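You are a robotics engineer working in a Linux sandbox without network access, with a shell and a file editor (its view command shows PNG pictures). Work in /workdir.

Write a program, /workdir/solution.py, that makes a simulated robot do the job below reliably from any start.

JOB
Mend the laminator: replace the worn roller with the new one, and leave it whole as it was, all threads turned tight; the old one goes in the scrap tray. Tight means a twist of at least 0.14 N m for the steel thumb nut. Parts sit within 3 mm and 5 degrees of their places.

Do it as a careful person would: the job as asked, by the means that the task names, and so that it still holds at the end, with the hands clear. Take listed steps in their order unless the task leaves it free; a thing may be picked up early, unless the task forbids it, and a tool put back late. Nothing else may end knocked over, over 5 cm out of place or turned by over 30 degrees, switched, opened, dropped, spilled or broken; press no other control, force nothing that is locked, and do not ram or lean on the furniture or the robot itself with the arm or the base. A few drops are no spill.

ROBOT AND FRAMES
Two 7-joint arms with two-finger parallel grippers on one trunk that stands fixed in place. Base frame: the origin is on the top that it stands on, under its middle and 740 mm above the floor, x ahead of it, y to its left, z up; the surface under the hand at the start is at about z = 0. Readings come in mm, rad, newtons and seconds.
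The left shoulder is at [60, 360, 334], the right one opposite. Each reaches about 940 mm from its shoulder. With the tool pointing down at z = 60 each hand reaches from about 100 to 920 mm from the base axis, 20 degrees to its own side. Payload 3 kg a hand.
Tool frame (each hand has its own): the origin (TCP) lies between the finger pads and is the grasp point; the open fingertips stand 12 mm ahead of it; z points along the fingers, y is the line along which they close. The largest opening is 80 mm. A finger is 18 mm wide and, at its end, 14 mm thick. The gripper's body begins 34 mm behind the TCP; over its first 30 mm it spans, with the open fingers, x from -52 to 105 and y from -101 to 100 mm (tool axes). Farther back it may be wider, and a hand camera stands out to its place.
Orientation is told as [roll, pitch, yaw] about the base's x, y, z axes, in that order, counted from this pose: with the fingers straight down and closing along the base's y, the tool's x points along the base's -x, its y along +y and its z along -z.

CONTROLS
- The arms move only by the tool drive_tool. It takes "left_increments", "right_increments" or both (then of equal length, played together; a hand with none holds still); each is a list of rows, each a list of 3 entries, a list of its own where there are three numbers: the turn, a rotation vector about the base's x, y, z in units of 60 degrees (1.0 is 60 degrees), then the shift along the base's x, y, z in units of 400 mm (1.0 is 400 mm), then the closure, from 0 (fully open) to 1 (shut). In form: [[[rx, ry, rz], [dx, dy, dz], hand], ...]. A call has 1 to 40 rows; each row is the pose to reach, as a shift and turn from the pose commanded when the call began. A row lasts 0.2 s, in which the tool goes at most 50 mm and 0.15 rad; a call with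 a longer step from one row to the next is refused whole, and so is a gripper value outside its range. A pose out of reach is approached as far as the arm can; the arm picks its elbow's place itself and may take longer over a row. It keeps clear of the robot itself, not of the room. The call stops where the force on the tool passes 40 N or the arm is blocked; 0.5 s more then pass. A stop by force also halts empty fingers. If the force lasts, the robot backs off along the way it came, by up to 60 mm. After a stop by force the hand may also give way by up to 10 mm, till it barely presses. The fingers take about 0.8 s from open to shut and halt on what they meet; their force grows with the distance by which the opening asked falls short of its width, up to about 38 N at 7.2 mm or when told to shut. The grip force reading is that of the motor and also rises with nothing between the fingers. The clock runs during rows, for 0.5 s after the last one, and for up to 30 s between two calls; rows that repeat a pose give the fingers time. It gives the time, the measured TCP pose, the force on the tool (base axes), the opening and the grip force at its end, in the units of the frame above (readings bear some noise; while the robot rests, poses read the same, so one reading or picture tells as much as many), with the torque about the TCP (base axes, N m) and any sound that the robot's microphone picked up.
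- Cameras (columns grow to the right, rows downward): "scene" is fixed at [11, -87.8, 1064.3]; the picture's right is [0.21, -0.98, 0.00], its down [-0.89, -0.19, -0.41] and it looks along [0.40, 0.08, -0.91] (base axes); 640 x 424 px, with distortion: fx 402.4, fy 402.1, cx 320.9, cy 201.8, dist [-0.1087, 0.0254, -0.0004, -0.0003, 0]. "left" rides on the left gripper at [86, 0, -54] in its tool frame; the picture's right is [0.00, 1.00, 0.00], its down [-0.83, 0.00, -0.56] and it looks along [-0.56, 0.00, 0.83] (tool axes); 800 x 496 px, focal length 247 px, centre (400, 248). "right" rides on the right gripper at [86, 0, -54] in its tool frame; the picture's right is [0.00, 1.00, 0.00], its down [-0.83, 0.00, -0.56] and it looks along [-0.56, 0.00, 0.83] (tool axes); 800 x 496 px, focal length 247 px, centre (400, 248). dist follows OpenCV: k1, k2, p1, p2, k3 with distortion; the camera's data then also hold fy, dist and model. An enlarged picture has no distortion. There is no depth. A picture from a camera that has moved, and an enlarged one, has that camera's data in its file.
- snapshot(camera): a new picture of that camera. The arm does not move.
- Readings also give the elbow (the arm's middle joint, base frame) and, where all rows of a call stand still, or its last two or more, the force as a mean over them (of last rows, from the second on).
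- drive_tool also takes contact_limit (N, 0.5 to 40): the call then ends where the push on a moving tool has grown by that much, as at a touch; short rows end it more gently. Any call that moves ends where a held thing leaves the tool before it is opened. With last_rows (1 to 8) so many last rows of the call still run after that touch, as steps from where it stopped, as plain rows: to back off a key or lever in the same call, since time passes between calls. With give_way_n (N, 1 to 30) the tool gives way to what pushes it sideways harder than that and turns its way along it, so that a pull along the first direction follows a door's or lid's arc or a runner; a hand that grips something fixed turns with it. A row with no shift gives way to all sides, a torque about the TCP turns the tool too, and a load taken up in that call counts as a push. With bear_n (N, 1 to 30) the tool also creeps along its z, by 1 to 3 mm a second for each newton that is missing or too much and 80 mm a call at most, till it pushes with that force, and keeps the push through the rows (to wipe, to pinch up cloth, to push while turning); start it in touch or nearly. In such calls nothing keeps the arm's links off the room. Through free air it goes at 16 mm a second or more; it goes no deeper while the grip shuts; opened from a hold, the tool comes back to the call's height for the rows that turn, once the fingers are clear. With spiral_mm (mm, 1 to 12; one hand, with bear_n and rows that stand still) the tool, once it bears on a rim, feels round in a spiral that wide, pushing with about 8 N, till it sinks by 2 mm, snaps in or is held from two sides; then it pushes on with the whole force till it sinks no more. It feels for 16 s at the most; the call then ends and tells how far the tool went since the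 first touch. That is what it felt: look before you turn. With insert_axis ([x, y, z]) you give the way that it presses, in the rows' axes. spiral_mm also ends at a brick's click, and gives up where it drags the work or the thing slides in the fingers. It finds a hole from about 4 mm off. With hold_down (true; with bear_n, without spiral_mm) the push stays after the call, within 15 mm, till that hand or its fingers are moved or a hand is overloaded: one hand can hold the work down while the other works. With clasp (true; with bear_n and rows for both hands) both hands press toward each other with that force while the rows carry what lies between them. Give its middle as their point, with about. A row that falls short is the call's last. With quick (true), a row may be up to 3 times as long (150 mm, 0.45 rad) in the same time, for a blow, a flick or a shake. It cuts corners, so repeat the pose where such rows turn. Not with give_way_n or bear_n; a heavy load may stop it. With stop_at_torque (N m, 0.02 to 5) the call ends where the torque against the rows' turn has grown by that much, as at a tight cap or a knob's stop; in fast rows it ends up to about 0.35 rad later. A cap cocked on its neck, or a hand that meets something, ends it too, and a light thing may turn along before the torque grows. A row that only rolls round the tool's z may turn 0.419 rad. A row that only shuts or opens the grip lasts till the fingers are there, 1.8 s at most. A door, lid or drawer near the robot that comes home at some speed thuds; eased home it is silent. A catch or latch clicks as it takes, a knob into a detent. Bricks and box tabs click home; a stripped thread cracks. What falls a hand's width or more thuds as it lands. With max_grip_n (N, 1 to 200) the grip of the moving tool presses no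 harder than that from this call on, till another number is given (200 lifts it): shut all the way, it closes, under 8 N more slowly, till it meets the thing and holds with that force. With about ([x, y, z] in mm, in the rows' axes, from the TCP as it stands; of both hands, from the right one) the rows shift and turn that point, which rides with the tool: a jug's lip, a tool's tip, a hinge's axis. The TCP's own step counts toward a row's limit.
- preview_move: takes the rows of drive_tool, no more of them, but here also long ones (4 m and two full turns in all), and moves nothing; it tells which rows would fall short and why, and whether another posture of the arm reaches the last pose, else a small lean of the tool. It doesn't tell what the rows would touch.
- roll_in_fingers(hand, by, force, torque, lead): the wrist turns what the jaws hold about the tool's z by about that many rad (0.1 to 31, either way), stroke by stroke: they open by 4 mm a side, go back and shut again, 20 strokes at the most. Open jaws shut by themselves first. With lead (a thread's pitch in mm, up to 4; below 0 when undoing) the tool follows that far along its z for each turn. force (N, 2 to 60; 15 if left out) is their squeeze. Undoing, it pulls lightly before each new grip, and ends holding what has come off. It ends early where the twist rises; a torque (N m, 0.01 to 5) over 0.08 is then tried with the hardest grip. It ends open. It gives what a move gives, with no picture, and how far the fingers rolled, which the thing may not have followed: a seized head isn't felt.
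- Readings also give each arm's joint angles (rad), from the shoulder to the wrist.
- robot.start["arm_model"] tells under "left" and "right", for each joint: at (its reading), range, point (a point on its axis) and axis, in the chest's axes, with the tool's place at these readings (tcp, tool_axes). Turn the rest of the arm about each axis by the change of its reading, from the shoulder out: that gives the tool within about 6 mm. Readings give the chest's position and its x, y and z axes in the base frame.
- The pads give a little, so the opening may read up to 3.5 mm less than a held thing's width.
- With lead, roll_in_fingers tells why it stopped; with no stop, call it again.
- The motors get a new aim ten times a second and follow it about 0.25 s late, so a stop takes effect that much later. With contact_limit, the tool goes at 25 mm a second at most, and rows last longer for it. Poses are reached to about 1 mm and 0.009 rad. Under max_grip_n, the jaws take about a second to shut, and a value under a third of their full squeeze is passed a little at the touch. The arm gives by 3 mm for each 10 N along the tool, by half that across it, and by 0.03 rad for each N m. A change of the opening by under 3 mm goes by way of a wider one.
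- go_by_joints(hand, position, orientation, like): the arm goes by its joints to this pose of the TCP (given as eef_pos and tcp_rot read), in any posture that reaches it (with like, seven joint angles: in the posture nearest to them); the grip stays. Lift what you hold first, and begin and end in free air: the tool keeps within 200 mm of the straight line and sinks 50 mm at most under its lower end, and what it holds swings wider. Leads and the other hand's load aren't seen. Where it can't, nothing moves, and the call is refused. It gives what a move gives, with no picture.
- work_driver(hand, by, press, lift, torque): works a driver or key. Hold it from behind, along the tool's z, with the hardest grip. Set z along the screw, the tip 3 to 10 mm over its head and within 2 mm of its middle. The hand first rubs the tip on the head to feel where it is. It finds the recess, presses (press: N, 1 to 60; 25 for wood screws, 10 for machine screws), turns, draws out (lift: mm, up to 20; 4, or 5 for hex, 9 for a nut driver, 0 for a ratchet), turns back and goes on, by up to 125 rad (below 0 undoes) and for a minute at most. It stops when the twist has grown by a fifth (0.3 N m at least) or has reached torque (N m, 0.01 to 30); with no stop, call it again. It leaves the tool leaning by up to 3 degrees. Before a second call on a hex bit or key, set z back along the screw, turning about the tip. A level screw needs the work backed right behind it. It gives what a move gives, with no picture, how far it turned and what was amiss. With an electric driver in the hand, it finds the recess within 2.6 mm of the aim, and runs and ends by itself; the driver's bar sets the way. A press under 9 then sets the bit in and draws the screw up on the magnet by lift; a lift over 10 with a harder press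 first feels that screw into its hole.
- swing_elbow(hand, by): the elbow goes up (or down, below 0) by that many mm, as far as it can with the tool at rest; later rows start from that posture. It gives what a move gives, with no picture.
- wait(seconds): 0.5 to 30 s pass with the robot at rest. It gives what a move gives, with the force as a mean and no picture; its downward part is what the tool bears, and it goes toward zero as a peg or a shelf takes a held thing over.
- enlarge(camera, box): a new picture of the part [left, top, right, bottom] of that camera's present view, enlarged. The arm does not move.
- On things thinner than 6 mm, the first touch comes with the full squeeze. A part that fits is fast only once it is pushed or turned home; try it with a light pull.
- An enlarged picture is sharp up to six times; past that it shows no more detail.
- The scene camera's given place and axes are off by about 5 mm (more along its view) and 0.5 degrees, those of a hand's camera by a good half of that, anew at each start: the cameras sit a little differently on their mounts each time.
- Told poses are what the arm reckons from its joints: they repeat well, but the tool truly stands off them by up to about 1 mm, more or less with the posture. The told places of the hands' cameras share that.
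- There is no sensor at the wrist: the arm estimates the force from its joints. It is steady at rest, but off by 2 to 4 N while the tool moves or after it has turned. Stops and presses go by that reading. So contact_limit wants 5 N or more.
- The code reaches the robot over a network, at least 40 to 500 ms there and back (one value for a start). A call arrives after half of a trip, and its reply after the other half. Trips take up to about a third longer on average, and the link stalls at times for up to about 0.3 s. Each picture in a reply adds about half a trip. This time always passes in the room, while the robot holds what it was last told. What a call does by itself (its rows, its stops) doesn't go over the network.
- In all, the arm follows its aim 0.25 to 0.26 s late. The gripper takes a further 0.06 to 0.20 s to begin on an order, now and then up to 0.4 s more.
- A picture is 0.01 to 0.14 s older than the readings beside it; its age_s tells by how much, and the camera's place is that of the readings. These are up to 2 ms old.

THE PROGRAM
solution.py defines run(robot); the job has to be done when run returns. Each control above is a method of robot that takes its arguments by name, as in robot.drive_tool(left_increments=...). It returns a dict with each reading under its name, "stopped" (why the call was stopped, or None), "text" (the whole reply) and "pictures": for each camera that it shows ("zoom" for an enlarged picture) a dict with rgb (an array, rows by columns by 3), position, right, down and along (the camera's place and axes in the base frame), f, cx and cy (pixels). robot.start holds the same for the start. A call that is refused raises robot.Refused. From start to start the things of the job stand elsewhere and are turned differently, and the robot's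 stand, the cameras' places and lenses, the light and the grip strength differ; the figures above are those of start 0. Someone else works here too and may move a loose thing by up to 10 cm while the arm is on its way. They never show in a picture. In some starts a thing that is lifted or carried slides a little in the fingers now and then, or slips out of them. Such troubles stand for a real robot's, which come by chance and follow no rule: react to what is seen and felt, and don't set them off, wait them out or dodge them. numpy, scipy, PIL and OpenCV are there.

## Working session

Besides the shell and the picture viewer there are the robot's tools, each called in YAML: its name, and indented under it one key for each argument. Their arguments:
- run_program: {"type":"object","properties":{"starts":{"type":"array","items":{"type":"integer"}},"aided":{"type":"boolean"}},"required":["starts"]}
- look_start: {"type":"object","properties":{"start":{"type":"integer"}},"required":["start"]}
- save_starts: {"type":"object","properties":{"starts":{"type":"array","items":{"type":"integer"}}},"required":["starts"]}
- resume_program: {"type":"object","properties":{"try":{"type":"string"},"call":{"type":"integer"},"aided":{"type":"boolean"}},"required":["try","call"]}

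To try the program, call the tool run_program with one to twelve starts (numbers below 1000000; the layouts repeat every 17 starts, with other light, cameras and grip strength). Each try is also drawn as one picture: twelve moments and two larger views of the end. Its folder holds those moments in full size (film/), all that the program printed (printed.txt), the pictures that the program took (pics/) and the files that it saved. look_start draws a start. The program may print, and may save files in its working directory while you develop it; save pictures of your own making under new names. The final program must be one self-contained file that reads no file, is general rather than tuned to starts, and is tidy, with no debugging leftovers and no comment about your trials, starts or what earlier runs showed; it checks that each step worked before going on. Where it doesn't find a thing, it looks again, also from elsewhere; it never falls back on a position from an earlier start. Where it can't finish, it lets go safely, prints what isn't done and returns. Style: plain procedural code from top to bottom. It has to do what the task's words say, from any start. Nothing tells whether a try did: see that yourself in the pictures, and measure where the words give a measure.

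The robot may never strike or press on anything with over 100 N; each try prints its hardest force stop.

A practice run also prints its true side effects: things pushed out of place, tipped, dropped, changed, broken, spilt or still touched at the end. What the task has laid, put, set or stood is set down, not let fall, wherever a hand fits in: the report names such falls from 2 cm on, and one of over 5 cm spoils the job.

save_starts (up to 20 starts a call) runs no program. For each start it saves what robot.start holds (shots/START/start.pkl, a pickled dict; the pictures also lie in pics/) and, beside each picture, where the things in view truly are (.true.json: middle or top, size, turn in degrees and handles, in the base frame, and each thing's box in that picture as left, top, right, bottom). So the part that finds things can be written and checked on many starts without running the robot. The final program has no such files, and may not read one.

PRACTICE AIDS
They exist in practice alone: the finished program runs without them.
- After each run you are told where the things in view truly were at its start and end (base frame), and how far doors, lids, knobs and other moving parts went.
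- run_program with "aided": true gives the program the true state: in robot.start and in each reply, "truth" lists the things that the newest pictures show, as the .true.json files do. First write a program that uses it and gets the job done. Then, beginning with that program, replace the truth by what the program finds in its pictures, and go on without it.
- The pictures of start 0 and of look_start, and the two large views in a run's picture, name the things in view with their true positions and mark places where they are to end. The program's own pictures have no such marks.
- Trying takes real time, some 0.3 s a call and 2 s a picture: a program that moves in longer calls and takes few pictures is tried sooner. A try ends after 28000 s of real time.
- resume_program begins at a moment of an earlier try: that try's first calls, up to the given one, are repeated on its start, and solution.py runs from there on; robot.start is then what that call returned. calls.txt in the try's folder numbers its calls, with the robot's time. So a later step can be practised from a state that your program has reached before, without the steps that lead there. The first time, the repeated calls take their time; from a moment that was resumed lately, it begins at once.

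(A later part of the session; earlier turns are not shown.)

```bash
cd /workdir && cat src/see.py src/survey.py
```

```text
# ---------------------------------------------------------------- seeing

def disc(radius, z, n=48):
    a = np.linspace(0, 2 * np.pi, n, endpoint=False)
    return np.c_[radius * np.cos(a), radius * np.sin(a), np.full(n, z)]


def block(length, width, height, bevel):
    corners = np.array([[x, y, z] for x in (-1, 1) for y in (-1, 1) for z in (-1, 1)])
    return np.concatenate([corners * (np.divide([length, width, height], 2) - bevel * (1 - face)) for face in np.eye(3)])


def roller_parts(tint):
    rubber = np.r_[disc(17, -59.5, 36), disc(17, 59.5, 36)][:, [2, 0, 1]]
    return [(rubber, tint)] + [(block(14, 38, 38, 1) + [x, 0, 0], DARK) for x in (-75, 75)]


# A picture's tones are the logarithms of red / green, blue / green and brightness, less those of the bench.
# A kind of thing has a size, a patch of telling tones to search for, and convex parts (corners, and the tint that
# is stronger inside than outside, or None for any edge) whose outlines give its exact pose. Its plain grip is a
# shift towards the camera, a height over its middle and a lean; other_grips add a tilt and serve in cramped places.
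# It goes into its seat from entry mm above, pressed with press N.
BLUE, YELLOW, RED, DARK = np.array([[0, 1, 0], [0.3, -1, 0], [1, 0, 0], [0, 0, -1]], float)
NUT = dict(size=(30, 30, 17), patch=(28, 28), tones=lambda r, b, v: (b - r < -0.11) & (np.abs(r) < 0.35) & (v > -0.9),
           parts=[(np.r_[disc(14.9, -2.9), disc(15, 7.9), disc(14.4, 8.5)], None), (disc(14.7, 8.4), None), (disc(4.1, 8.2), DARK)],
           turns=12, opening=48, width=29, entry=9, press=6,
           grip=(0, 6.5, 0, 0), other_grips=[(0, 8, lean, 0) for lean in (-0.25, 0.3, 0.6)])
BAR = dict(size=(226, 26, 14), patch=(226, 28), tones=lambda r, b, v: (b > 0.18) & (b - r > 0.15),
           parts=[(block(226, 26, 14, 1), BLUE)] + [(disc(5, 7, 32) + [x, 0, 0], -BLUE) for x in (-98, 98)],
           turns=2, opening=48, width=25.7, entry=31, press=8, grip=(10, 7.4, 0, 0),
           other_grips=[(shift, 9, lean, 0) for shift in (-70, -35, 0, 35, 70) for lean in (0, 0.3, 0.6)])
ROLLER = dict(size=(164, 38, 38), patch=(122, 34), tones=lambda r, b, v: (r > 0.5) & (b < -0.3 - 0.3 * r),
              parts=roller_parts(YELLOW), turns=2, opening=50, width=33.3, entry=37, press=10, grip=(0, 3, 0.14, 0),
              other_grips=[(shift, 3 + 15 * abs(tilt), lean, tilt) for shift in (-40, -20, 0, 20, 40)
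                           for lean in (0.14, 0.4, 0.65) for tilt in (-0.28, 0, 0.28)])
WORN = dict(ROLLER, tones=lambda r, b, v: (r > 0.2) & (r < 0.6) & (b < -0.2) & (b > -0.55), parts=roller_parts(None))
TRAY = dict(size=(230, 120, 35), patch=(230, 120), tones=lambda r, b, v: (r > 0.45) & (b > -0.3 - 0.15 * r),
            parts=[(block(230, 120, 35, 3), RED)])
MACHINE = dict(BAR, size=(250, 100, 14), patch=(160, 28), parts=BAR['parts'][:1] + [
    (corners + [x, 0, 15.5], tint) for corners, tint in NUT['parts'] for x in (-98, 98)])
NUT_TOPS = np.array([[98, 0, 24], [-98, 0, 24]], float)
FINGER = np.array([[x, y, z] for x in (-12, 12) for y, z in ((-1.5, 14), (16, 14), (-1.5, -12), (38, -34), (4, -34))])

# How far a pose may well be off, along (mm) and about (rad) the thing's own axes.
LEVEL = np.array([20, 20, 0.01, 1e-4, 1e-4, 0.2])
LOOSE = np.array([5, 3, 4, 0.02, 0.1, 0.05])
PLUMB = np.array([0.4, 0.4, 4, 1e-4, 1e-4, 1e-4])


def as_view(picture, hand):
    """A hand camera's picture as tones, with the camera's corrected place and axes."""
    arm = S[hand]
    axes = np.array([picture[k] for k in ('right', 'down', 'along')], float).T
    light = np.log(cv2.GaussianBlur(picture['rgb'].astype(np.float32), (0, 0), 0.8) + 10)
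    tones = light @ np.array([[1, 0, 1 / 3], [-1, -1, 1 / 3], [0, 1, 1 / 3]], np.float32) - arm['bench_tones']
    view = remounted(dict(eye=np.array(picture['position'], float), axes=axes, f=picture['f'], tones=tones,
                          centre=np.array([picture['cx'], picture['cy']], float)), arm['mount'])
    view['open'] = np.zeros(tones.shape[:2], np.uint8)
    view['open'][3:min(int(project(view, arm['p'] + arm['R'] @ [22, 0, -33])[0][1]), len(tones) - 3), 3:-3] = 1
    for side in (-1, 1):
        finger = arm['p'] + (FINGER + [0, arm['width'] / 2, 0]) * [1, side, 1] @ arm['R'].T
        cv2.fillConvexPoly(view['open'], cv2.convexHull(project(view, finger)[0].round().astype(np.int32)), 0)
    return view


def remounted(view, error):
    return dict(view, eye=view['eye'] + view['axes'] @ error[:3], axes=view['axes'] @ turn(error[3:]))


def project(view, points):
    """Pixels of points, and the pixels per mm there."""
    d = (points - view['eye']) @ view['axes']
    scale = view['f'] / np.maximum(d[..., 2], 5)
    return view['centre'] + d[..., :2] * scale[..., None], scale


def in_sight(view, pixels):
    """Inside the picture and not behind the gripper."""
    return ndimage.map_coordinates(view['open'], [pixels[..., 1], pixels[..., 0]], order=0) > 0


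def tones_at(view, pixels):
    return cv2.remap(view['tones'], pixels.astype(np.float32), None, cv2.INTER_LINEAR, borderMode=cv2.BORDER_REPLICATE)


def search(view, kind, z, weights):
    """The best match for a kind of thing whose middle is at height z, over the map's cells that have a weight."""
    grain, half = CELL / 3, np.array(kind['patch']) / 2
    wanted = np.argwhere(weights > 0)
    if not len(wanted):
        return 0.0, None, None
    low, high = np.maximum(wanted.min(0) - int(half[0] / CELL) - 4, 0), wanted.max(0) + int(half[0] / CELL) + 5
    weights = np.kron(weights[low[0]:high[0], low[1]:high[1]], np.ones((3, 3)))
    x, y = (np.indices(weights.shape) - 1) * grain
    points = MAP[low[0], low[1]] + np.stack([x, y, 0 * x + z], -1)
    pixels = project(view, points + kind['size'][2] / 4 * UP)[0]
    match = (kind['tones'](*np.moveaxis(tones_at(view, pixels), -1, 0)) & in_sight(view, pixels)).astype(np.float32)
    side = np.arange(-int((half[0] + 40) / grain), int((half[0] + 40) / grain) + 1) * grain
    around = np.stack(np.meshgrid(side, side, indexing='ij'), -1)
    best = (-1.0, None, None)
    for yaw in np.radians(np.arange(0, 180, 4) if half[0] > half[1] else [0]):
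        out = (np.abs(around @ rot_z(yaw)[:2, :2]) - half).max(-1)
        patch, border = out < 0, (out > 9) & (out < 20)
        score = weights * cv2.filter2D(match, -1, patch / patch.sum() - border / border.sum(), borderType=cv2.BORDER_CONSTANT)
        if score.max() > best[0]:
            spots = points[score > score.max() - 0.003]
            best = (score.max(), spots[len(spots) // 2], rot_z(yaw))
    return best


def outline(view, corners, p, R):
    """Points of a convex part (in the thing's own axes) on its outline, their pixels, scales and outward normals."""
    pixels = project(view, p + corners @ R.T)[0]
    ring = cv2.convexHull(pixels.astype(np.float32), returnPoints=False)[:, 0]
    points, normals = [], []
    for i, j in zip(ring, np.roll(ring, -1)):
        n = 1 + int(norm(corners[j] - corners[i]) / 2.5)
        normal = (pixels[j] - pixels[i])[::-1] * [1, -1]
        normal *= np.sign(normal @ (pixels[i] - pixels.mean(0))) / (norm(normal) + 1e-9)
        points.extend(np.linspace(corners[i], corners[j], 2 * n + 1)[1::2])
        normals.extend([normal] * n)
    pixels, scale = project(view, p + np.array(points) @ R.T)
    seen = in_sight(view, pixels)
    return np.array(points)[seen], pixels[seen], scale[seen], np.array(normals)[seen]


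def contrast(view, pixels, across, tint):
    step = tones_at(view, pixels - across) - tones_at(view, pixels + across)
    return norm(step * [2, 2, 1]) if tint is None else step @ tint


def slide_into_place(view, parts, p, R, reach):
    """The level shift of up to reach mm that lays the outlines best on the picture's edges."""
    steps = np.linspace(-reach, reach, 25)
    shifts = np.stack(np.meshgrid(steps, steps, [0.0]), -1).reshape(-1, 3)
    score = -0.002 * norm(shifts)
    for corners, tint in parts:
        points, _, scale, normals = outline(view, corners, p, R)
        if len(points):
            pixels = project(view, p + points @ R.T + shifts[:, None])[0]
            across = normals * np.maximum(1.2, scale * reach / 12)[:, None]
            score += np.clip(contrast(view, pixels, across, tint), 0, 0.25).sum(1) / np.sqrt(len(points))
    return p + shifts[score.argmax()]


def fit(view, parts, p, R, slack, reach=8.0):
    """The pose that lays the parts' outlines on the picture's edges, and the share of them that lie on one."""
    start, change = slide_into_place(view, parts, p, R, reach), np.zeros(6)
    for span in (4.0, 2.5, 1.5, 1.0, 0.7):
        found, count = [np.zeros((0, 8))], 0
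        for corners, tint in parts:
            points, pixels, scale, normals = outline(view, corners, start + R @ change[:3], R @ turn(change[3:]))
            if len(points):
                t = np.linspace(-1, 1, 33)
                wide = np.maximum(span * scale, 2.5)[:, None] * normals
                across = normals * np.maximum(1.2, span * scale / 10)[:, None]
                edge = contrast(view, pixels[:, None] + t[:, None] * wide[:, None], across[:, None], tint)
                k = (edge * (1 - 0.4 * t ** 2)).argmax(1)
                sharp = (edge.max(1) > 0.05 + np.median(edge, 1).clip(0) / 2) & (np.abs(t[k]) < 1)
                found.append(np.c_[points, pixels + t[k, None] * wide, normals, scale][sharp])
                count += len(points)
        points, edges, normals, scale = np.split(np.concatenate(found), [3, 5, 7], 1)
        if len(points) < 20:
            return p, R, 0.0

        def misses(c):
            pixels = project(view, start + R @ c[:3] + points @ (R @ turn(c[3:])).T)[0]
            return ((pixels - edges) * normals).sum(1) / np.maximum(0.2 * span * scale[:, 0], 0.6)

        change = least_squares(lambda c: np.r_[np.arcsinh(misses(c)), c / slack], change, x_scale=slack, max_nfev=15).x
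    return start + R @ change[:3], R @ turn(change[3:]), (np.abs(misses(change)) < 3).sum() / count


def best_fit(view, parts, guesses, slack, reach=8.0):
    return max((fit(view, parts, p, R, slack, reach) for p, R in guesses), key=lambda found: found[2])


def look(robot, hand):
    return as_view(note(robot.snapshot(camera=hand))['pictures'][hand], hand)


# ---------------------------------------------------------------- getting to know the bench

def gap_to(thing, points):
    """Level distance from points to the ground that a thing covers, below 0 inside."""
    out = np.abs((points - thing['p']) @ level(thing['R']))[..., :2] - np.divide(thing['kind']['size'][:2], 2)
    return norm(np.maximum(out, 0)) + np.minimum(out.max(-1), 0)


def lying():
    return [thing for thing in S['things'] if not thing['seated'] and thing['p'] is not None]


def park(robot, hand):
    """Raise the hand to where its camera overlooks the bench."""
    place = np.array([400, 330 * np.sign(S[hand]['shoulder'][1]), 520])
    if norm(S[hand]['p'] - place) > 10:
        travel(robot, hand, [(place, tool_axes(0, 0.55), None, 0)])


def spot(views, thing, radius=2000):
    """Find a loose thing in the views, within radius of where it was; tells whether that worked."""
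    kind, weights = thing['kind'], 1.0 * S['bench']
    if thing['p'] is not None:
        far = norm((MAP - thing['p'])[..., :2])
        weights *= (far < radius) * (1 - 0.15 * np.minimum(far / 150, 1))
    for other in [S['frame']] + lying():
        if other is not thing and other['kind'] is not TRAY and kind in (NUT, WORN):
            weights *= gap_to(other, MAP) > 8
    z = kind['size'][2] / 2
    for (score, p, R), view in sorted(((search(view, kind, z, weights), view) for view in views), key=lambda m: -m[0][0]):
        if score > 0.3:
            in_tray = kind is not TRAY and S['tray']['p'] is not None and gap_to(S['tray'], p) < 0
            p, R, support = fit(view, kind['parts'], p + 4 * in_tray * UP, R, LEVEL, 12)
            log('spot', thing['name'], 'score %.2f support %.2f' % (score, support), p, np.degrees(heading(R[:, 0])).round(1), truth_of(thing['name']))  # DEBUG
            if support > 0.5:
                thing.update(p=p, R=level(R) @ rot_z(np.pi * (R[:, 0] @ thing['R'][:, 0] < 0)))
                return True
        log('no spot', thing['name'], 'score %.2f' % score, p, truth_of(thing['name']))  # DEBUG
    return False


def find(robot, thing):
    """Bring all loose things up to date from the parked cameras, and look from elsewhere if this one is missing."""
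    views = [look(robot, hand) for hand in HANDS]
    seen = [other for other in S['things'] if not other['seated'] and spot(views, other)]
    if thing['seated'] or any(other is thing for other in seen):
        return
    middle = S['frame']['p'] if thing['p'] is None else thing['p']
    for x, y in ((0, 0), (-120, 150), (-120, -150), (60, 300), (60, -300)):
        place = middle * [1, 1, 0] + [x, y, 330]
        hand = min(HANDS, key=lambda h: abs(norm(place - S[h]['shoulder']) - 480))
        goals = [(place, tool_axes(yaw, 0.45), None, 0) for yaw in np.arange(6) * np.pi / 3]
        if np.isfinite(least_cost(hand, goals)):
            travel(robot, hand, goals)
            found = spot([look(robot, hand)], thing)
            park(robot, hand)
            if found:
                return
    raise Trouble('the %s is not to be seen' % thing['name'])


def map_bench(views):
    """Mark the bench and its bare parts."""
    bare = np.zeros(MAP_X.shape, bool)
    for view in views:
        pixels = project(view, MAP)[0]
        r, b, _ = np.moveaxis(tones_at(view, pixels), -1, 0)
        bare |= in_sight(view, pixels) & (np.abs(b - r) < 0.11) & (np.abs(r) < 0.15)
    patches, count = ndimage.label(ndimage.binary_opening(ndimage.binary_closing(bare), iterations=2))
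    bare = patches == 1 + np.bincount(patches.ravel(), minlength=count + 2)[1:].argmax()
    if bare.sum() * CELL ** 2 < 2e5:
        raise Trouble('the bench is not in sight')
    S['edges'] = back, right, left = np.percentile(MAP_X[bare], 99.5), *np.percentile(MAP_Y[bare], [0.3, 99.7])
    S['bare'], S['bench'] = bare, (MAP_X > -60) & (MAP_X < back) & (MAP_Y > right) & (MAP_Y < left)
    for hand in HANDS:
        S['bench'] &= norm((MAP - S[hand]['shoulder'])[..., :2]) > 100


def map_heights():
    """Give heights to the laminator, to the leaflet that leans behind it and to what lies beyond the bench."""
    frame, (back, right, left) = S['frame'], S['edges']
    along, across = np.abs(np.moveaxis((MAP - frame['p']) @ frame['R'], -1, 0))[:2]
    heights = np.select([along > 122, across < 18, (across < 41) & (along > 62)], [0, 125, 90], 0.0)
    tall = S['bench'] & ~S['bare'] & (MAP_X > frame['p'][0] + 55)
    for thing in lying():
        tall &= gap_to(thing, MAP) > 25
    patches, count = ndimage.label(ndimage.binary_opening(tall, iterations=3))
    if count:
        leaflet = patches == 1 + np.bincount(patches.ravel())[1:].argmax()
        depths = [MAP @ rot_z(yaw)[:, 0] for yaw in np.radians(np.arange(-40, 41))]
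        depth = max((d - d[leaflet].min() for d in depths), key=lambda d: (d[leaflet] < 16).sum())
        S['bench'] &= ~leaflet
        leaflet = ndimage.binary_dilation(leaflet, iterations=2)
        heights[leaflet] = np.clip(2.5 * (depth[leaflet] + 8), 0, 275)
    heights[MAP_Y > left] = 300
    heights[(MAP_X > back) | (MAP_Y < right)] = 900
    set_room(heights)


def survey(robot):
    """Park both hands, and find the bench, the laminator, the tray and the new roller."""
    set_room(np.select([(MAP_X > 780) | (np.abs(MAP_Y) > 660), MAP_X > 300], [900, 270], 130))
    for hand in sorted(HANDS, key=lambda h: -abs(S[h]['p'][1])):
        glide(robot, hand, S[hand]['p'] + 40 * UP, step=40)
        park(robot, hand)
    for hand in HANDS:
        view = look(robot, hand)
        near = MAP[(MAP_X[:, 0] > 150) & (MAP_X[:, 0] < 450)][:, np.abs(MAP_Y[0]) < 450]
        S[hand]['bench_tones'] = np.median(tones_at(view, project(view, near)[0]), (0, 1))
    for _ in range(3):
        views = [look(robot, hand) for hand in HANDS]
        map_bench(views)
        (score, p, R), view = max(((search(v, MACHINE, 101, 1.0 * S['bench']), v) for v in views), key=lambda m: m[0][0])
        p, R, support = fit(view, MACHINE['parts'], p, R, LEVEL, 24)
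        if score > 0.5 and support > 0.5:
            break
    else:
        raise Trouble('the laminator is not to be seen')
    S['frame'] = dict(kind=MACHINE, p=p, R=level(R))
    for thing in S['things']:
        if not thing['seated']:
            spot(views, thing)
    map_heights()


def nut_pixels(view):
    """Where the tops of the two seated nuts are in a view; NaN for one that is not seen well."""
    frame = S['frame']
    guesses = [(frame['p'] + z * UP, frame['R']) for z in (0, -6, 6, -12, 12)]
    p, R, _ = best_fit(view, MACHINE['parts'], guesses, LEVEL + [0, 0, 8, 0, 0, 0], 24)
    fits = [fit(view, NUT['parts'], top - 8.5 * UP, R, LEVEL + [0, 0, 4, 0, 0, 0]) for top in p + NUT_TOPS @ R.T]
    return [project(view, q + 8.5 * UP)[0] * (1 if support > 0.75 else np.nan) for q, _, support in fits]


def fit_mount(views, nuts):
    """The camera's error on its mount, the laminator's pose and the count of nuts' pixels that agree with them."""
    p, R = S['frame']['p'], S['frame']['R']
    scale = np.array([3, 3, 6, 0.005, 0.005, 0.005, 20, 20, 0.05])

    def offsets(c):
        tops = p + [c[6], c[7], 0] + NUT_TOPS @ (R @ rot_z(c[8])).T
        return np.array([project(remounted(view, c[:6]), tops)[0] for view in views]) - nuts

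    c = least_squares(lambda c: np.r_[np.arcsinh(np.nan_to_num(offsets(c)).ravel() / 0.5), c / scale],
                      np.zeros(9), x_scale=scale).x
    log('mount', c, 'res', norm(offsets(c)).ravel())  # DEBUG
    return c[:6], dict(kind=MACHINE, p=p + [c[6], c[7], 0], R=R @ rot_z(c[8])), (norm(offsets(c)) < 2).sum()


def calibrate(robot, hand):
    """Look at the two nuts from four sides, to learn how the camera sits and where this arm meets the laminator."""
    frame, views = S['frame'], []
    away = (frame['p'] - S[hand]['shoulder']) * [1, 1, 0]
    for height, first in ((114, 45), (135, 30), (160, 60)):
        place = frame['p'] + height * UP + away * max(0, 360 / norm(away) - 1)
        goals = [(place, frame['R'] @ tool_axes(np.radians(first + 90 * k)), None, 0) for k in range(4)]
        while np.isfinite(least_cost(hand, goals)):
            goals.pop(travel(robot, hand, goals))
            views.append(look(robot, hand))
        if len(views) > 2:
            mount, seen, agreeing = fit_mount(views, np.array([nut_pixels(view) for view in views]))
            if agreeing >= 6:
                S[hand].update(mount=mount, frame=seen)
                log('MOUNT', hand, [a.tolist() for a in (mount, S[hand]['bench_tones'], seen['p'], seen['R'])])  # DEBUG
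                return park(robot, hand)
    raise Trouble('the %s camera does not see the nuts well' % hand)
```

```bash
cd /workdir && cat src/task.py
```

```text
# ---------------------------------------------------------------- grips and places

def seat_pose(hand, thing):
    frame = S[hand]['frame']
    return frame['p'] + frame['R'] @ thing['seat'], frame['R']


def hover_over(p):
    return np.array([p[0], p[1], p[2] + 72 if p[2] < 60 else 174])


def cramp(thing, p, R):
    """A cost for fingers, or the hand's body, coming near other things on the way down to a pose on the bench."""
    if p[2] > 60:
        return 0.0
    middles = np.linspace(p, hover_over(p), 5)[:, None] + HAND_BALLS[:-2, :3] @ R.T
    tips = p + np.outer([-1, 1], R[:, 1]) * (thing['kind']['opening'] / 2 + 7)
    body, fingers = room_gap(middles), np.inf
    for other in [S['frame']] + [other for other in lying() if other is not thing]:
        over = middles[..., 2] - other['kind']['size'][2]
        body = np.minimum(body, np.hypot(gap_to(other, middles).clip(0), over.clip(0)))
        gaps = gap_to(other, tips)
        fingers = min(fingers, (np.abs(gaps) if other['kind'] is TRAY else gaps).min())
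    body = (body - HAND_BALLS[:-2, 3]).min()
    return np.inf if body < 4 else 0.5 * max(0, 12 - body) + 2 * max(0, 16 - fingers)


def grip_pose(p, yaw, grip):
    shift, height, lean, tilt = grip
    return p + rot_z(yaw) @ turn([tilt, 0, 0]) @ [-shift, 0, height], tool_axes(yaw, lean, tilt)


def grip_goals(thing, p, R, grips):
    """Goals over a thing lying at this pose, from which these grips can be taken, and the grip of each."""
    kind, goals, used = thing['kind'], [], []
    for grip in grips:
        oddness = np.abs(np.subtract(grip, kind['grip'])) @ [0.08, 0, 8, 14]
        for yaw in heading(R[:, 0]) + 2 * np.pi * np.arange(kind['turns']) / kind['turns']:
            tcp, axes = grip_pose(p, yaw, grip)
            cost = oddness + cramp(thing, tcp, axes)
            if cost < 60:
                goals.append((hover_over(tcp), axes, tcp, cost))
                used.append((yaw, grip))
    return goals, used


def plain_cost(hand, thing, poses):
    return least_cost(hand, [goal for p, R in poses for goal in grip_goals(thing, p, R, [thing['kind']['grip']])[0]])


def free_poses(thing, start, hands):
    """Some poses for the thing on bare bench, near start and in easy reach of these hands."""
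    half = thing['kind']['size'][0] / 2 - 15
    free = S['bare'] & S['bench'] & (MAP_X > 90) & (S['heights'] == 0)
    for other in [S['frame']] + [other for other in lying() if other is not thing]:
        free &= gap_to(other, MAP) > 0
    space = CELL * ndimage.distance_transform_edt(free)
    reach = [norm((MAP - S[hand]['shoulder'])[..., :2]) for hand in hands]
    base = norm((MAP - start)[..., :2]) / 100 + sum((np.maximum(0, np.abs(r - 490) - 110) / 35) ** 2 for r in reach)
    yaws = np.arange(6) * np.pi / 6 if half else [0.0]
    costs = []
    for yaw in yaws:
        line = MAP + np.linspace(-half, half, 5)[:, None, None, None] * rot_z(yaw)[:, 0]
        gap = ndimage.map_coordinates(space, np.moveaxis(line - MAP[0, 0], -1, 0)[:2] / CELL, order=1).min(0)
        costs.append(np.where(gap > 45, base + (np.maximum(0, 100 - gap) / 20) ** 2, np.inf))
    costs, poses = np.array(costs), []
    while len(poses) < (8 if half else 4) and np.isfinite(costs.min()):
        k, i, j = np.unravel_index(costs.argmin(), costs.shape)
        poses.append((MAP[i, j] + thing['kind']['size'][2] / 2 * UP, rot_z(yaws[k])))
        costs[k, norm(MAP - MAP[i, j]) < 70] = np.inf
    return poses


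def tray_poses():
    p, R = S['tray']['p'] * [1, 1, 0] + 23 * UP, S['tray']['R']
    return [(p + R @ [x, y, 16 * abs(roll)], R @ turn([roll, 0, 0]))
            for y, roll in ((0, 0), (12, 0), (-12, 0), (10, -0.25), (-10, 0.25)) for x in (-15, 15)]


# ---------------------------------------------------------------- taking and putting

def move_to(robot, hand, p, R=None, **options):
    """Glide to a pose, and make sure of having arrived."""
    reply = glide(robot, hand, p, R, **options)
    if 'left the tool' in (reply['stopped'] or '') or norm(S[hand]['p'] - p) > 3.5:
        raise Trouble('the %s hand fell short: %s' % (hand, reply['stopped']))


def holding(hand, thing):
    return S[hand]['closure'] == 1 and abs(S[hand]['width'] - thing['kind']['width']) < 3


def take_up(hand, thing, p, R):
    """Note that the hand holds the thing, which is at this pose."""
    arm, (length, _, height) = S[hand], thing['kind']['size']
    offset, axes = (p - arm['p']) @ arm['R'], arm['R'].T @ R
    line = offset + np.linspace(-1, 1, 5)[:, None] * (length / 2 - 15) * axes[:, 0]
    arm.update(holds=thing, offset=offset, axes=axes, load=np.c_[line, np.full(5, 9 + height / 2)])
    thing.update(seated=False, p=p, R=level(R))


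def look_in_hand(robot, hand):
    """See how the held thing sits in the fingers now; tells whether that worked."""
    arm = S[hand]
    thing, view = arm['holds'], look(robot, hand)
    if not holding(hand, thing):
        raise Trouble('the %s has left the fingers' % thing['name'])
    small = thing['kind'] is NUT
    guesses = [(arm['p'] + arm['R'] @ rot_y(a) @ arm['offset'] - sunk * UP, arm['R'] @ rot_y(a) @ arm['axes'])
               for sunk in ((0, 3, 6, 9, -3) if small else (0, 6)) for a in ((0,) if small else (0, -0.08, 0.08, -0.17, 0.17))]
    p, R, support = best_fit(view, thing['kind']['parts'], guesses, *((PLUMB, 1) if small else (LOOSE, 6)))
    log('in hand', thing['name'], 'support %.2f' % support, p, 'moved', (p - arm['p']) @ arm['R'] - arm['offset'], np.degrees(turn_of(arm['R'].T @ R @ arm['axes'].T)), truth_of(thing['name']))  # DEBUG
    if support > 0.55:
        take_up(hand, thing, p, R)
    return support > 0.55


def centre_on_stud(robot, hand, nut):
    """Set the open fingers upright round a nut on its stud; gives the nut's height over its seat."""
    p, R = seat_pose(hand, nut)
    seen, _, support = best_fit(look(robot, hand), NUT['parts'], [(p + z * UP, R) for z in (0, 3, 6, 9)], PLUMB, 0.5)
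    log('on stud', 'support %.2f' % support, seen - p, S[hand]['p'] - p, truth_of('nut'))  # DEBUG
    if support < 0.65:
        nut['seated'] = False
        raise Trouble('the %s is not on its stud' % nut['name'])
    nut['p'] = np.r_[p[:2], seen[2]]
    S[hand]['closure'] = 1 - NUT['opening'] / 80
    glide(robot, hand, *grip_pose(nut['p'], heading(-S[hand]['R'][:, 0]), NUT['grip']))
    return seen[2] - p[2]


def roll(robot, hand, way, **options):
    """Turn a nut on its stud, down (way 1) or up (-1); gives the reason for stopping early."""
    reply = note(robot.roll_in_fingers(hand=hand, by=31 * way, force=20, lead=1.25 * way, **options))
    log('roll', hand, S[hand]['p'], S[hand]['width'], reply.get('fingers rolled'), reply['stopped'], reply['clock'])  # DEBUG
    return reply['stopped'] or ''


def unscrew(robot, hand, nut):
    """Turn a nut up till it comes off, or is seen to stand at the end of the thread."""
    centre_on_stud(robot, hand, nut)
    for _ in range(6):
        if 'come off' in roll(robot, hand, -1) or centre_on_stud(robot, hand, nut) > 7.2:
            return
    raise Trouble('the %s does not follow the turning' % nut['name'])


def come_to_grip(robot, hand, thing, grips):
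    """Bring the open fingers down round a thing, watching that it stays where it is."""
    kind = thing['kind']
    if thing['seated']:
        thing['p'], thing['R'] = seat_pose(hand, thing)
    for _ in range(4):
        before = dict(thing)
        goals, used = grip_goals(thing, thing['p'], thing['R'], grips)
        yaw, grip = used[travel(robot, hand, goals)]
        if not thing['seated'] and not spot([look(robot, hand)], thing, 130):
            raise Trouble('the %s is not where it was' % thing['name'])
        if kind is NUT:
            thing['R'] = before['R']
        if norm(thing['p'] - before['p']) < 10 and thing['R'][:, 0] @ before['R'][:, 0] > 0.995:
            break
    else:
        raise Trouble('the %s does not lie still' % thing['name'])
    p, R = grip_pose(thing['p'], yaw + heading(before['R'].T @ thing['R'][:, 0]), grip)
    S[hand]['closure'] = 1 - kind['opening'] / 80
    move_to(robot, hand, hover_over(p), R)
    move_to(robot, hand, p, R, step=10, contact_limit=12)
    if not thing['seated']:
        seen, _, support = fit(look(robot, hand), kind['parts'], thing['p'], thing['R'], LEVEL, 6)
        log('at grip', thing['name'], 'support %.2f' % support, seen, seen - thing['p'], truth_of(thing['name']))  # DEBUG
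        if support < 0.45 or norm(seen - thing['p']) > 4:
            raise Trouble('the %s is not between the fingers' % thing['name'])


def pick_up(robot, hand, thing, grips):
    arm = S[hand]
    come_to_grip(robot, hand, thing, grips)
    offset = (thing['p'] - arm['p']) @ arm['R'] * [1, 0, 1]
    if thing['kind'] is NUT and thing['seated']:
        unscrew(robot, hand, thing)
    jaws(robot, hand, 0, max_grip_n=200)
    if not holding(hand, thing):
        raise Trouble('the fingers did not get the %s' % thing['name'])
    move_to(robot, hand, arm['p'] + 8 * UP, step=4, contact_limit=15)
    take_up(hand, thing, arm['p'] + arm['R'] @ offset, level(arm['R']) if thing['kind'] is NUT else thing['R'])
    move_to(robot, hand, hover_over(arm['p'] - 8 * UP), step=8)


def tool_for(hand, p, R):
    """The tool's pose that gives the held thing this pose."""
    axes = R @ S[hand]['axes'].T
    return p - axes @ S[hand]['offset'], axes


def carry_over(robot, hand, poses):
    """Carry the held thing over one of these poses, turned any way that looks the same; gives the pose chosen."""
    thing = S[hand]['holds']
    turns = thing['kind']['turns']
    poses = [(p, R @ rot_z(2 * np.pi * k / turns), 0.3 * rank) for rank, (p, R) in enumerate(poses) for k in range(turns)]
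    tools = [tool_for(hand, p, R) for p, R, _ in poses]
    goals = [(hover_over(p), R, p, cramp(thing, p, R) + pose[2]) for (p, R), pose in zip(tools, poses)]
    return poses[travel(robot, hand, goals)][:2]


def release(robot, hand, p, R):
    """Open the fingers round a thing that now rests at this pose."""
    thing = S[hand]['holds']
    thing.update(p=p, R=level(R))
    S[hand]['holds'] = None
    jaws(robot, hand, thing['kind']['opening'])


def rise(robot, hand):
    p = S[hand]['p']
    glide(robot, hand, np.maximum(p, hover_over(p)), step=15)
    if S[hand]['holds'] is None:
        jaws(robot, hand, 80)


def lay_down(robot, hand, p, R):
    """Set the held thing down from over this pose, and see that it lies there."""
    thing = S[hand]['holds']
    look_in_hand(robot, hand)
    tcp, axes = tool_for(hand, p, R)
    move_to(robot, hand, hover_over(tcp), axes)
    move_to(robot, hand, tcp - 0.5 * UP, axes, step=8, contact_limit=8)
    release(robot, hand, p, R)
    rise(robot, hand)
    if not spot([look(robot, hand)], thing, 130):
        raise Trouble('the %s is not where it was set down' % thing['name'])


def put_on_bench(robot, hand, hands):
    thing = S[hand]['holds']
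    p, R = carry_over(robot, hand, free_poses(thing, S[hand]['p'], {hand, *hands}))
    try:
        lay_down(robot, hand, p, R)
    except Trouble:
        S['bare'] &= norm((MAP - p)[..., :2]) > 30
        raise


def put_in_tray(robot, hand):
    thing, tray = S[hand]['holds'], S['tray']
    for _ in range(4):
        before = dict(tray)
        p, R = carry_over(robot, hand, tray_poses())
        if not spot([look(robot, hand)], tray, 150):
            raise Trouble('the tray is not where it was')
        if norm(tray['p'] - before['p']) < 10 and tray['R'][:, 0] @ before['R'][:, 0] > 0.995:
            break
    lay_down(robot, hand, p, R)
    if not in_tray(thing):
        raise Trouble('the %s is not inside the tray' % thing['name'])


def in_tray(thing):
    return not thing['seated'] and gap_to(S['tray'], thing['p'] + np.outer([-75, 75], thing['R'][:, 0])).max() < -10


def put_in_seat(robot, hand):
    """Feel the held thing down into its seat in the laminator, and let go of it there."""
    arm, thing = S[hand], S[hand]['holds']
    kind, (p, R) = thing['kind'], seat_pose(hand, thing)
    p, R = carry_over(robot, hand, [(p + 7.5 * (kind is NUT) * UP, R)])
    for spiral in (5, 7, 9):
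        if not look_in_hand(robot, hand):
            raise Trouble('the %s sits askew in the fingers' % thing['name'])
        tcp, axes = tool_for(hand, p, R)
        move_to(robot, hand, hover_over(tcp), axes)
        move_to(robot, hand, tcp + kind['entry'] * UP, axes, step=10, contact_limit=12)
        reply = note(robot.drive_tool(**{hand + '_increments': [[[0, 0, 0], [0, 0, 0], 1]] * 5},
                                      bear_n=kind['press'], spiral_mm=spiral, insert_axis=[0, 0, -1]))
        log('feel', thing['name'], arm['p'] - tcp, arm['force'], arm['width'], [v for k, v in reply.items() if 'spiral' in k or 'felt' in k], reply['stopped'], reply['clock'])  # DEBUG
        if holding(hand, thing) and -5.5 < arm['p'][2] - tcp[2] < 2.5:
            release(robot, hand, arm['p'] + arm['R'] @ arm['offset'], R)
            thing['seated'] = True
            return
        move_to(robot, hand, hover_over(arm['p']), step=8)
    raise Trouble('the %s does not go into its seat' % thing['name'])


def screw_down(robot, hand, nut):
    """Turn a nut that rests on its stud down and tight, and measure the twist that it stands."""
    arm = S[hand]
    for _ in range(6):
        if centre_on_stud(robot, hand, nut) < 9.5 and 'torque asked' in roll(robot, hand, 1, torque=0.25):
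            break
    else:
        raise Trouble('the %s does not get tight' % nut['name'])
    jaws(robot, hand, 0, max_grip_n=200)
    resting = note(robot.wait(seconds=0.5))[hand + '_wrist_torque'][2]
    glide(robot, hand, R=rot_z(-0.06) @ arm['R'])
    twist = note(robot.wait(seconds=0.5))[hand + '_wrist_torque'][2] - resting
    log('twist', resting, twist, arm['p'])  # DEBUG
    jaws(robot, hand, NUT['opening'])
    if twist < 0.2:
        raise Trouble('the nut stands a twist of only %.2f N m' % twist)


def seen_seated(robot, hand, thing):
    """Look down on the thing's seat, and tell whether it is in there."""
    p, R = seat_pose(hand, thing)
    seen, axes, support = fit(look(robot, hand), thing['kind']['parts'], p, R, *((PLUMB, 1) if thing['kind'] is NUT else (LOOSE, 4)))
    log('seated?', thing['name'], 'support %.2f' % support, seen - p, np.degrees(turn_of(R.T @ axes)), truth_of(thing['name']))  # DEBUG
    return support > 0.5 and norm(seen - p) < 3.5 and (thing['kind'] is NUT or axes[:, 0] @ R[:, 0] > 0.999)


# ---------------------------------------------------------------- the job

def attempt(robot, thing, target):
    """One go at bringing a thing to the 'bench', the 'tray' or its 'seat'; tells whether it is there now."""
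    kind = thing['kind']
    find(robot, thing)
    if target == 'tray' and S['tray']['p'] is None:
        find(robot, S['tray'])
    if (target == 'bench' and not thing['seated']) or (target == 'tray' and in_tray(thing)):
        return True
    there = {hand: 0 if target == 'bench' else plain_cost(hand, thing, tray_poses() if target == 'tray' else [seat_pose(hand, thing)])
             for hand in HANDS}
    here = {hand: plain_cost(hand, thing, [seat_pose(hand, thing) if thing['seated'] else (thing['p'], thing['R'])]) for hand in HANDS}
    hand, taker = min(HANDS, key=lambda h: here[h] + there[h]), min(HANDS, key=there.get)
    log('STEP', thing['name'], target, A(*here.values()), A(*there.values()), hand)  # DEBUG
    if here[hand] > 25 or there[hand] > there[taker] + 12:
        grips = [kind['grip']] + ([] if thing['seated'] else kind['other_grips'])
        goals = grip_goals(thing, *(seat_pose(hand, thing) if thing['seated'] else (thing['p'], thing['R'])), grips)[0]
        hand = min(HANDS, key=lambda h: least_cost(h, goals))
        pick_up(robot, hand, thing, grips)
        put_on_bench(robot, hand, [taker])
        return target == 'bench'
    pick_up(robot, hand, thing, [kind['grip']])
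    if target == 'bench':
        put_on_bench(robot, hand, [])
    elif target == 'tray':
        put_in_tray(robot, hand)
    else:
        put_in_seat(robot, hand)
        if kind is NUT:
            screw_down(robot, hand, thing)
        rise(robot, hand)
        if not seen_seated(robot, hand, thing):
            raise Trouble('the %s does not sit in its place' % thing['name'])
    return True


def clear_hands(robot):
    """Set down what a hand still holds, and park both."""
    note(robot.wait(seconds=0.5))
    for hand in HANDS:
        arm = S[hand]
        for _ in range(3):
            if arm['width'] < 8:
                arm['holds'] = None
            if arm['holds'] is None and arm['width'] < 40:
                jaws(robot, hand, arm['width'] + 18)
            if clearance(hand, arm['q'][None])[0] < 4:
                rise(robot, hand)
            try:
                if arm['holds'] is not None:
                    put_on_bench(robot, hand, [])
                if arm['closure']:
                    jaws(robot, hand, 80)
                park(robot, hand)
                break
            except Trouble as trouble:
                print('While clearing the hands:', trouble)


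def bring(robot, thing, target):
    for _ in range(6):
        dump(robot, thing, target)  # DEBUG
        try:
            done = attempt(robot, thing, target)
        except Trouble as trouble:
            print('Trying again:', trouble)
            log('TROUBLE', trouble, truth_now(robot))  # DEBUG
            done = False
        clear_hands(robot)
        if done:
            return
    raise Trouble('the %s could not be brought to the %s' % (thing['name'], target))


def new_thing(name, kind, seat=None, seated=False):
    return dict(name=name, kind=kind, seat=seat, seated=seated, p=None, R=np.eye(3))


def run(robot):
    robot = spy(robot)  # DEBUG
    read_arms(robot.start)
    S['tray'] = new_thing('tray', TRAY)
    new, worn = new_thing('new roller', ROLLER, -26 * UP), new_thing('worn roller', WORN, -26 * UP, True)
    bar = new_thing('bar', BAR, 0 * UP, True)
    nuts = [new_thing(name, NUT, top - 8.5 * UP, True) for name, top in zip(('first nut', 'second nut'), NUT_TOPS)]
    S['things'] = [S['tray'], new, worn, bar] + nuts
    steps = [(nuts[0], 'bench'), (nuts[1], 'bench'), (bar, 'bench'), (worn, 'tray'),
             (new, 'seat'), (bar, 'seat'), (nuts[0], 'seat'), (nuts[1], 'seat')]
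    try:
        survey(robot)
        for hand in HANDS:
            calibrate(robot, hand)
        while steps:
            bring(robot, *steps[0])
            steps.pop(0)
        print('Done.')
    except Trouble as trouble:
        print('Stopped: %s. Not done: %s.' % (trouble, ', '.join('%s to the %s' % (t['name'], to) for t, to in steps)))
        clear_hands(robot)
```

```bash
cd /workdir && cat src/dbg.py tl.py build.sh; ls; ls runs
```

```text
np.set_printoptions(suppress=True, precision=2, linewidth=200)
def log(*a):
    with open('log.txt', 'a') as f: print(*a, file=f)
def short(r, skip='left_'):
    return '; '.join(l for l in r['text'].split('\n') if not l.startswith((skip, 'chest'))).replace('left_','').replace('right_','')
def tr(robot, names=('nut',), cam='scene'):
    out = []
    for t in robot.snapshot(camera=cam).get('truth', []):
        if any(n in t['name'] for n in names): print('   T', t['name'], t.get('centre'), t['yaw'], t.get('tilt'), t.get('foot_top_z')); out.append(t)
    return out
def proj(c, P):
    d = np.asarray(P, float) - c['position']
    z = d @ c['along']
    return np.stack([c['cx'] + c['f'] * (d @ c['right']) / z, c['cy'] + c['f'] * (d @ c['down']) / z], -1)
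def shot(robot, h, *zz):
    c = robot.snapshot(camera=h)['pictures'][h]
    for P, rad in zz:
        u = proj(c, P); r = rad * c['f'] / np.linalg.norm(np.array(P) - c['position'])
        box = [int(max(0, u[0] - r)), int(max(0, u[1] - r * .62)), int(min(c['rgb'].shape[1], u[0] + r)), int(min(c['rgb'].shape[0], u[1] + r * .62))]
        try: robot.enlarge(camera=h, box=box)
        except robot.Refused as e: print(e)
A = lambda *a: np.array(a, float)
rad = np.radians
def resume(robot):
    r = robot.wait(seconds=0.5); r['arm_model'] = M
    read_arms(r)
def true_room(L):
    mid = A(*L['pressure bar'][0]) * [1, 1, 0]
    def box(c, yaw, hx, hy):
        d = (MAP - A(*c) * [1, 1, 0]) @ rot_z(rad(yaw))
        return (np.abs(d[..., 0]) < hx) & (np.abs(d[..., 1]) < hy), d
    H = np.zeros(MAP_X.shape)
    H[box(*L['scrap'], 118, 63)[0]] = 36
    H[box(mid, 90, 118, 40)[0]] = 90
    H[box(mid, 90, 116, 16)[0]] = 125
    m, d = box(*L['leaflet'], 214, 100)
    H[m] = np.minimum(270, 2.5 * (d[..., 1] + 100))[m]
    H[MAP_Y > mid[1] + 650] = 300
    H[(MAP_Y < mid[1] - 650) | (MAP_X > mid[0] + 464)] = 900
    set_room(H)
    return mid
ROLLER_LOAD = np.array([[x, 0, 3, 26.] for x in (-62, -30, 30, 62)])

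TRUTH = {}
def fmt(t): return '%s %s y%s t%s z%s' % (t['name'][:6], [round(a) for a in t.get('centre', t.get('top'))], t['yaw'], t.get('tilt'), t.get('foot_top_z'))
def truth_of(name):
    key = 'nut' if 'nut' in name else {'tray': 'scrap', 'new roller': 'roller', 'bar': 'pressure'}.get(name, name)
    return '|T ' + '; '.join(fmt(t) for t in TRUTH.get('last', []) if (key in t['name'] if key == 'nut' else t['name'].startswith(key)))
def truth_now(robot):
    return '|T ' + '; '.join(fmt(t) for t in robot.snapshot(camera='scene').get('truth', []) if 'leaf' not in t['name']) if 'last' in TRUTH else ''
class spy:
    def __init__(self, robot): self.r, self.n = robot, 0
    def __getattr__(self, k):
        f = getattr(self.r, k)
        if k in ('start', 'Refused'): return f
        def g(**a):
            try: r = f(**a)
            except self.r.Refused as e:
                self.why = str(e); self.n += 1; raise
            self.n += 1
            if k == 'snapshot':
                if 'truth' in r: TRUTH['last'] = r['truth']
                log('pic', self.n, a['camera'], 'w', r.get(a['camera'] + '_width'))
            for kk, v in r.items():
                if 'sound' in kk and v: log('SOUND', self.n, v)
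            return r
        return g

KINDS = dict(NUT=NUT, BAR=BAR, ROLLER=ROLLER, WORN=WORN, TRAY=TRAY, MACHINE=MACHINE)
import pickle as _pk, io as _io, zlib as _zl, base64 as _b64
class _P(_pk.Pickler):
    def persistent_id(self, o): return next((k for k, v in KINDS.items() if v is o), None)
class _U(_pk.Unpickler):
    def persistent_load(self, k): return KINDS[k]
def dump(robot, thing, target):
    b = _io.BytesIO(); _P(b).dump({k: v for k, v in S.items() if k != 'room'})
    open('state_%03d.bin' % robot.n, 'wb').write(_zl.compress(b.getvalue()))
    log('BRING', robot.n, thing['name'], target)
def undump(blob):
    S.update(_U(_io.BytesIO(_zl.decompress(blob))).load()); set_room(S['heights'])
import json,glob,pickle,time,sys,os
for f in ('arm','move','see','survey','task','dbg'):
    if os.path.exists(f'src/{f}.py'): exec(open(f'src/{f}.py').read())
from lay import LAY
def load(f):
    c=json.load(open(f[:-4]+'.json')); c={k:(np.array(v) if isinstance(v,list) else v) for k,v in c.items()}
    c['rgb']=cv2.imread(f)[...,::-1].copy(); return c
def sample(c,P):
    u=proj(c,P).astype(np.float32)
    return cv2.remap(c['rgb'],u[...,0],u[...,1],cv2.INTER_LINEAR)
def survey_pics(d):
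    return [load(sorted(glob.glob(f'{d}/pics/*_{h}.png'))[1]) for h in HANDS]
def start_of(d): return int(d.split('start')[-1])
def setup(d):
    read_arms(pickle.load(open(f'shots/{start_of(d)%17}/start.pkl','rb')))
    vs=[]
    for h,c in zip(HANDS,survey_pics(d)):
        S[h]['bench_tones']=np.zeros(3,np.float32); v=view_of(c,h)
        near=MAP[(MAP_X[:,0]>150)&(MAP_X[:,0]<450)][:,np.abs(MAP_Y[0])<450]
        S[h]['bench_tones']=np.median(tones_at(v,project(v,near)[0]),(0,1)).astype(np.float32)
        vs.append(view_of(c,h))
    return vs
def draw(c,v,parts,p,R,im=None):
    im=c['rgb'][...,::-1].copy() if im is None else im
    for k,t in parts:
        for u in outline(v,k,p,R)[1]: cv2.circle(im,tuple(int(round(a*16)) for a in u),14,(0,255,0),-1,cv2.LINE_AA,4)
    return im
def yaw_err(R,y): return (np.degrees(heading(R[:,0]))-y+90)%180-90

CAM_AX=np.array([[0,1,0],[-0.8277,0,-0.5612],[-0.5612,0,0.8277]]).T
def view_of(c,h,w=80):
    R=np.array([c['right'],c['down'],c['along']]).T@np.linalg.inv(CAM_AX)
    S[h].update(R=R,p=c['position']-R@[86,0,-54],width=w)
    return as_view(c,h)
def show(c,v,things=(),sc=1):
    im=c['rgb'][...,::-1].copy()
    cs,_=cv2.findContours(v['open'],cv2.RETR_LIST,cv2.CHAIN_APPROX_NONE); cv2.drawContours(im,cs,-1,(0,0,255),1)
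    im=cv2.resize(im,None,fx=sc,fy=sc,interpolation=cv2.INTER_CUBIC)
    for parts,p,R in things:
        for k,t in parts:
            for u in outline(v,k,p,R)[1]: cv2.circle(im,tuple(int(round(((a+.5)*sc-.5)*16)) for a in u),14,(0,255,0),-1,cv2.LINE_AA,4)
    return im
import re
def events(d,*keys):
    """(picture file, hand, width, log line) for log lines that start with one of keys"""
    out=[]; last=None
    files=sorted(f for f in glob.glob(d+'/pics/*.png') if not os.path.basename(f).startswith('000'))
    n=-1
    for l in open(d+'/log.txt'):
        if l.startswith('pic '):
            n+=1; a=l.split(); last=(files[n],a[2],float(a[4]) if a[4]!='None' else 80)
            assert a[2] in files[n]
        elif l.startswith(keys): out.append(last+(l.strip(),))
    return out
def nums(s): return np.array([float(x) for x in re.findall(r'-?\d+\.?\d*(?:e-?\d+)?',s)])
def restore(d):
    read_arms(pickle.load(open(f'shots/{start_of(d)%17}/start.pkl','rb')))
    L=[l for l in open(d+'/log.txt') if l.startswith('MOUNT')]
    if L:
        for l in L:
            h,v=l.split(None,2)[1:]; v=json.loads(v); S[h].update(mount=A(*v[0]),bench_tones=np.array(v[1],np.float32),frame=dict(kind=MACHINE,p=A(*v[2]),R=np.array(v[3])))
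        return
    cache=d+'/cal.pkl'
    if not os.path.exists(cache):
        vs=setup(d); P=A(*LAY[start_of(d)%17]['pressure bar'][0]); S['frame']=dict(kind=MACHINE,p=P,R=rot_z(-np.pi/2)); o={}
        for h in HANDS:
            views=[view_of(load(f),h) for f in sorted(glob.glob(f'{d}/pics/*_{h}.png'))[3:7]]
            m,fr,n=fit_mount(views,np.array([nut_pixels(v) for v in views])); o[h]=dict(mount=m,frame=dict(p=fr['p'],R=fr['R']),bench_tones=S[h]['bench_tones'])
        pickle.dump(o,open(cache,'wb'))
    for h,v in pickle.load(open(cache,'rb')).items(): S[h].update(v)
def log(*a): pass
def state(d,n):
    S.clear(); undump(open(f'{d}/state_{n:03d}.bin','rb').read())
def thing(name): return next(t for t in S['things'] if t['name'].startswith(name))
#!/bin/sh
# dev build with debug helpers
cd /workdir && cat src/arm.py src/move.py src/see.py src/survey.py src/task.py src/dbg.py > solution.py && python3 -c "import solution"
build.sh
kin.py
lay.py
lib0.py
m0.py
mont.py
old
pics
runs
shots
solution.py
src
start0
t1.py
t10.py
t11.py
t12.py
t13.py
t14.py
t15.py
t16.py
t17.py
t18.py
t19.py
t2.py
t20.py
t3.py
t4.py
t5.py
t6.py
t7.py
t8.py
t9.py
tl.py
v
002_start0
003_start0
004_start0
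005_start0
006_start0
007_start0
008_start0
009_start0
010_start0
011_start1
012_start0
012_start2
012_start4
012_start8
013_start0
014_start0
015_start0
016_start0
017_start0
018_start0
019_start0
020_start0
021_start0
022_start17
022_start18
022_start19
022_start20
022_start21
022_start22
022_start23
022_start24
022_start25
023_start0
023_start18
023_start26
023_start28
024_start0
024_start18
024_start26
024_start28
025_start29
025_start30
025_start31
025_start32
025_start33
025_start34
025_start35
025_start36
025_start37
025_start38
025_start39
025_start43
```

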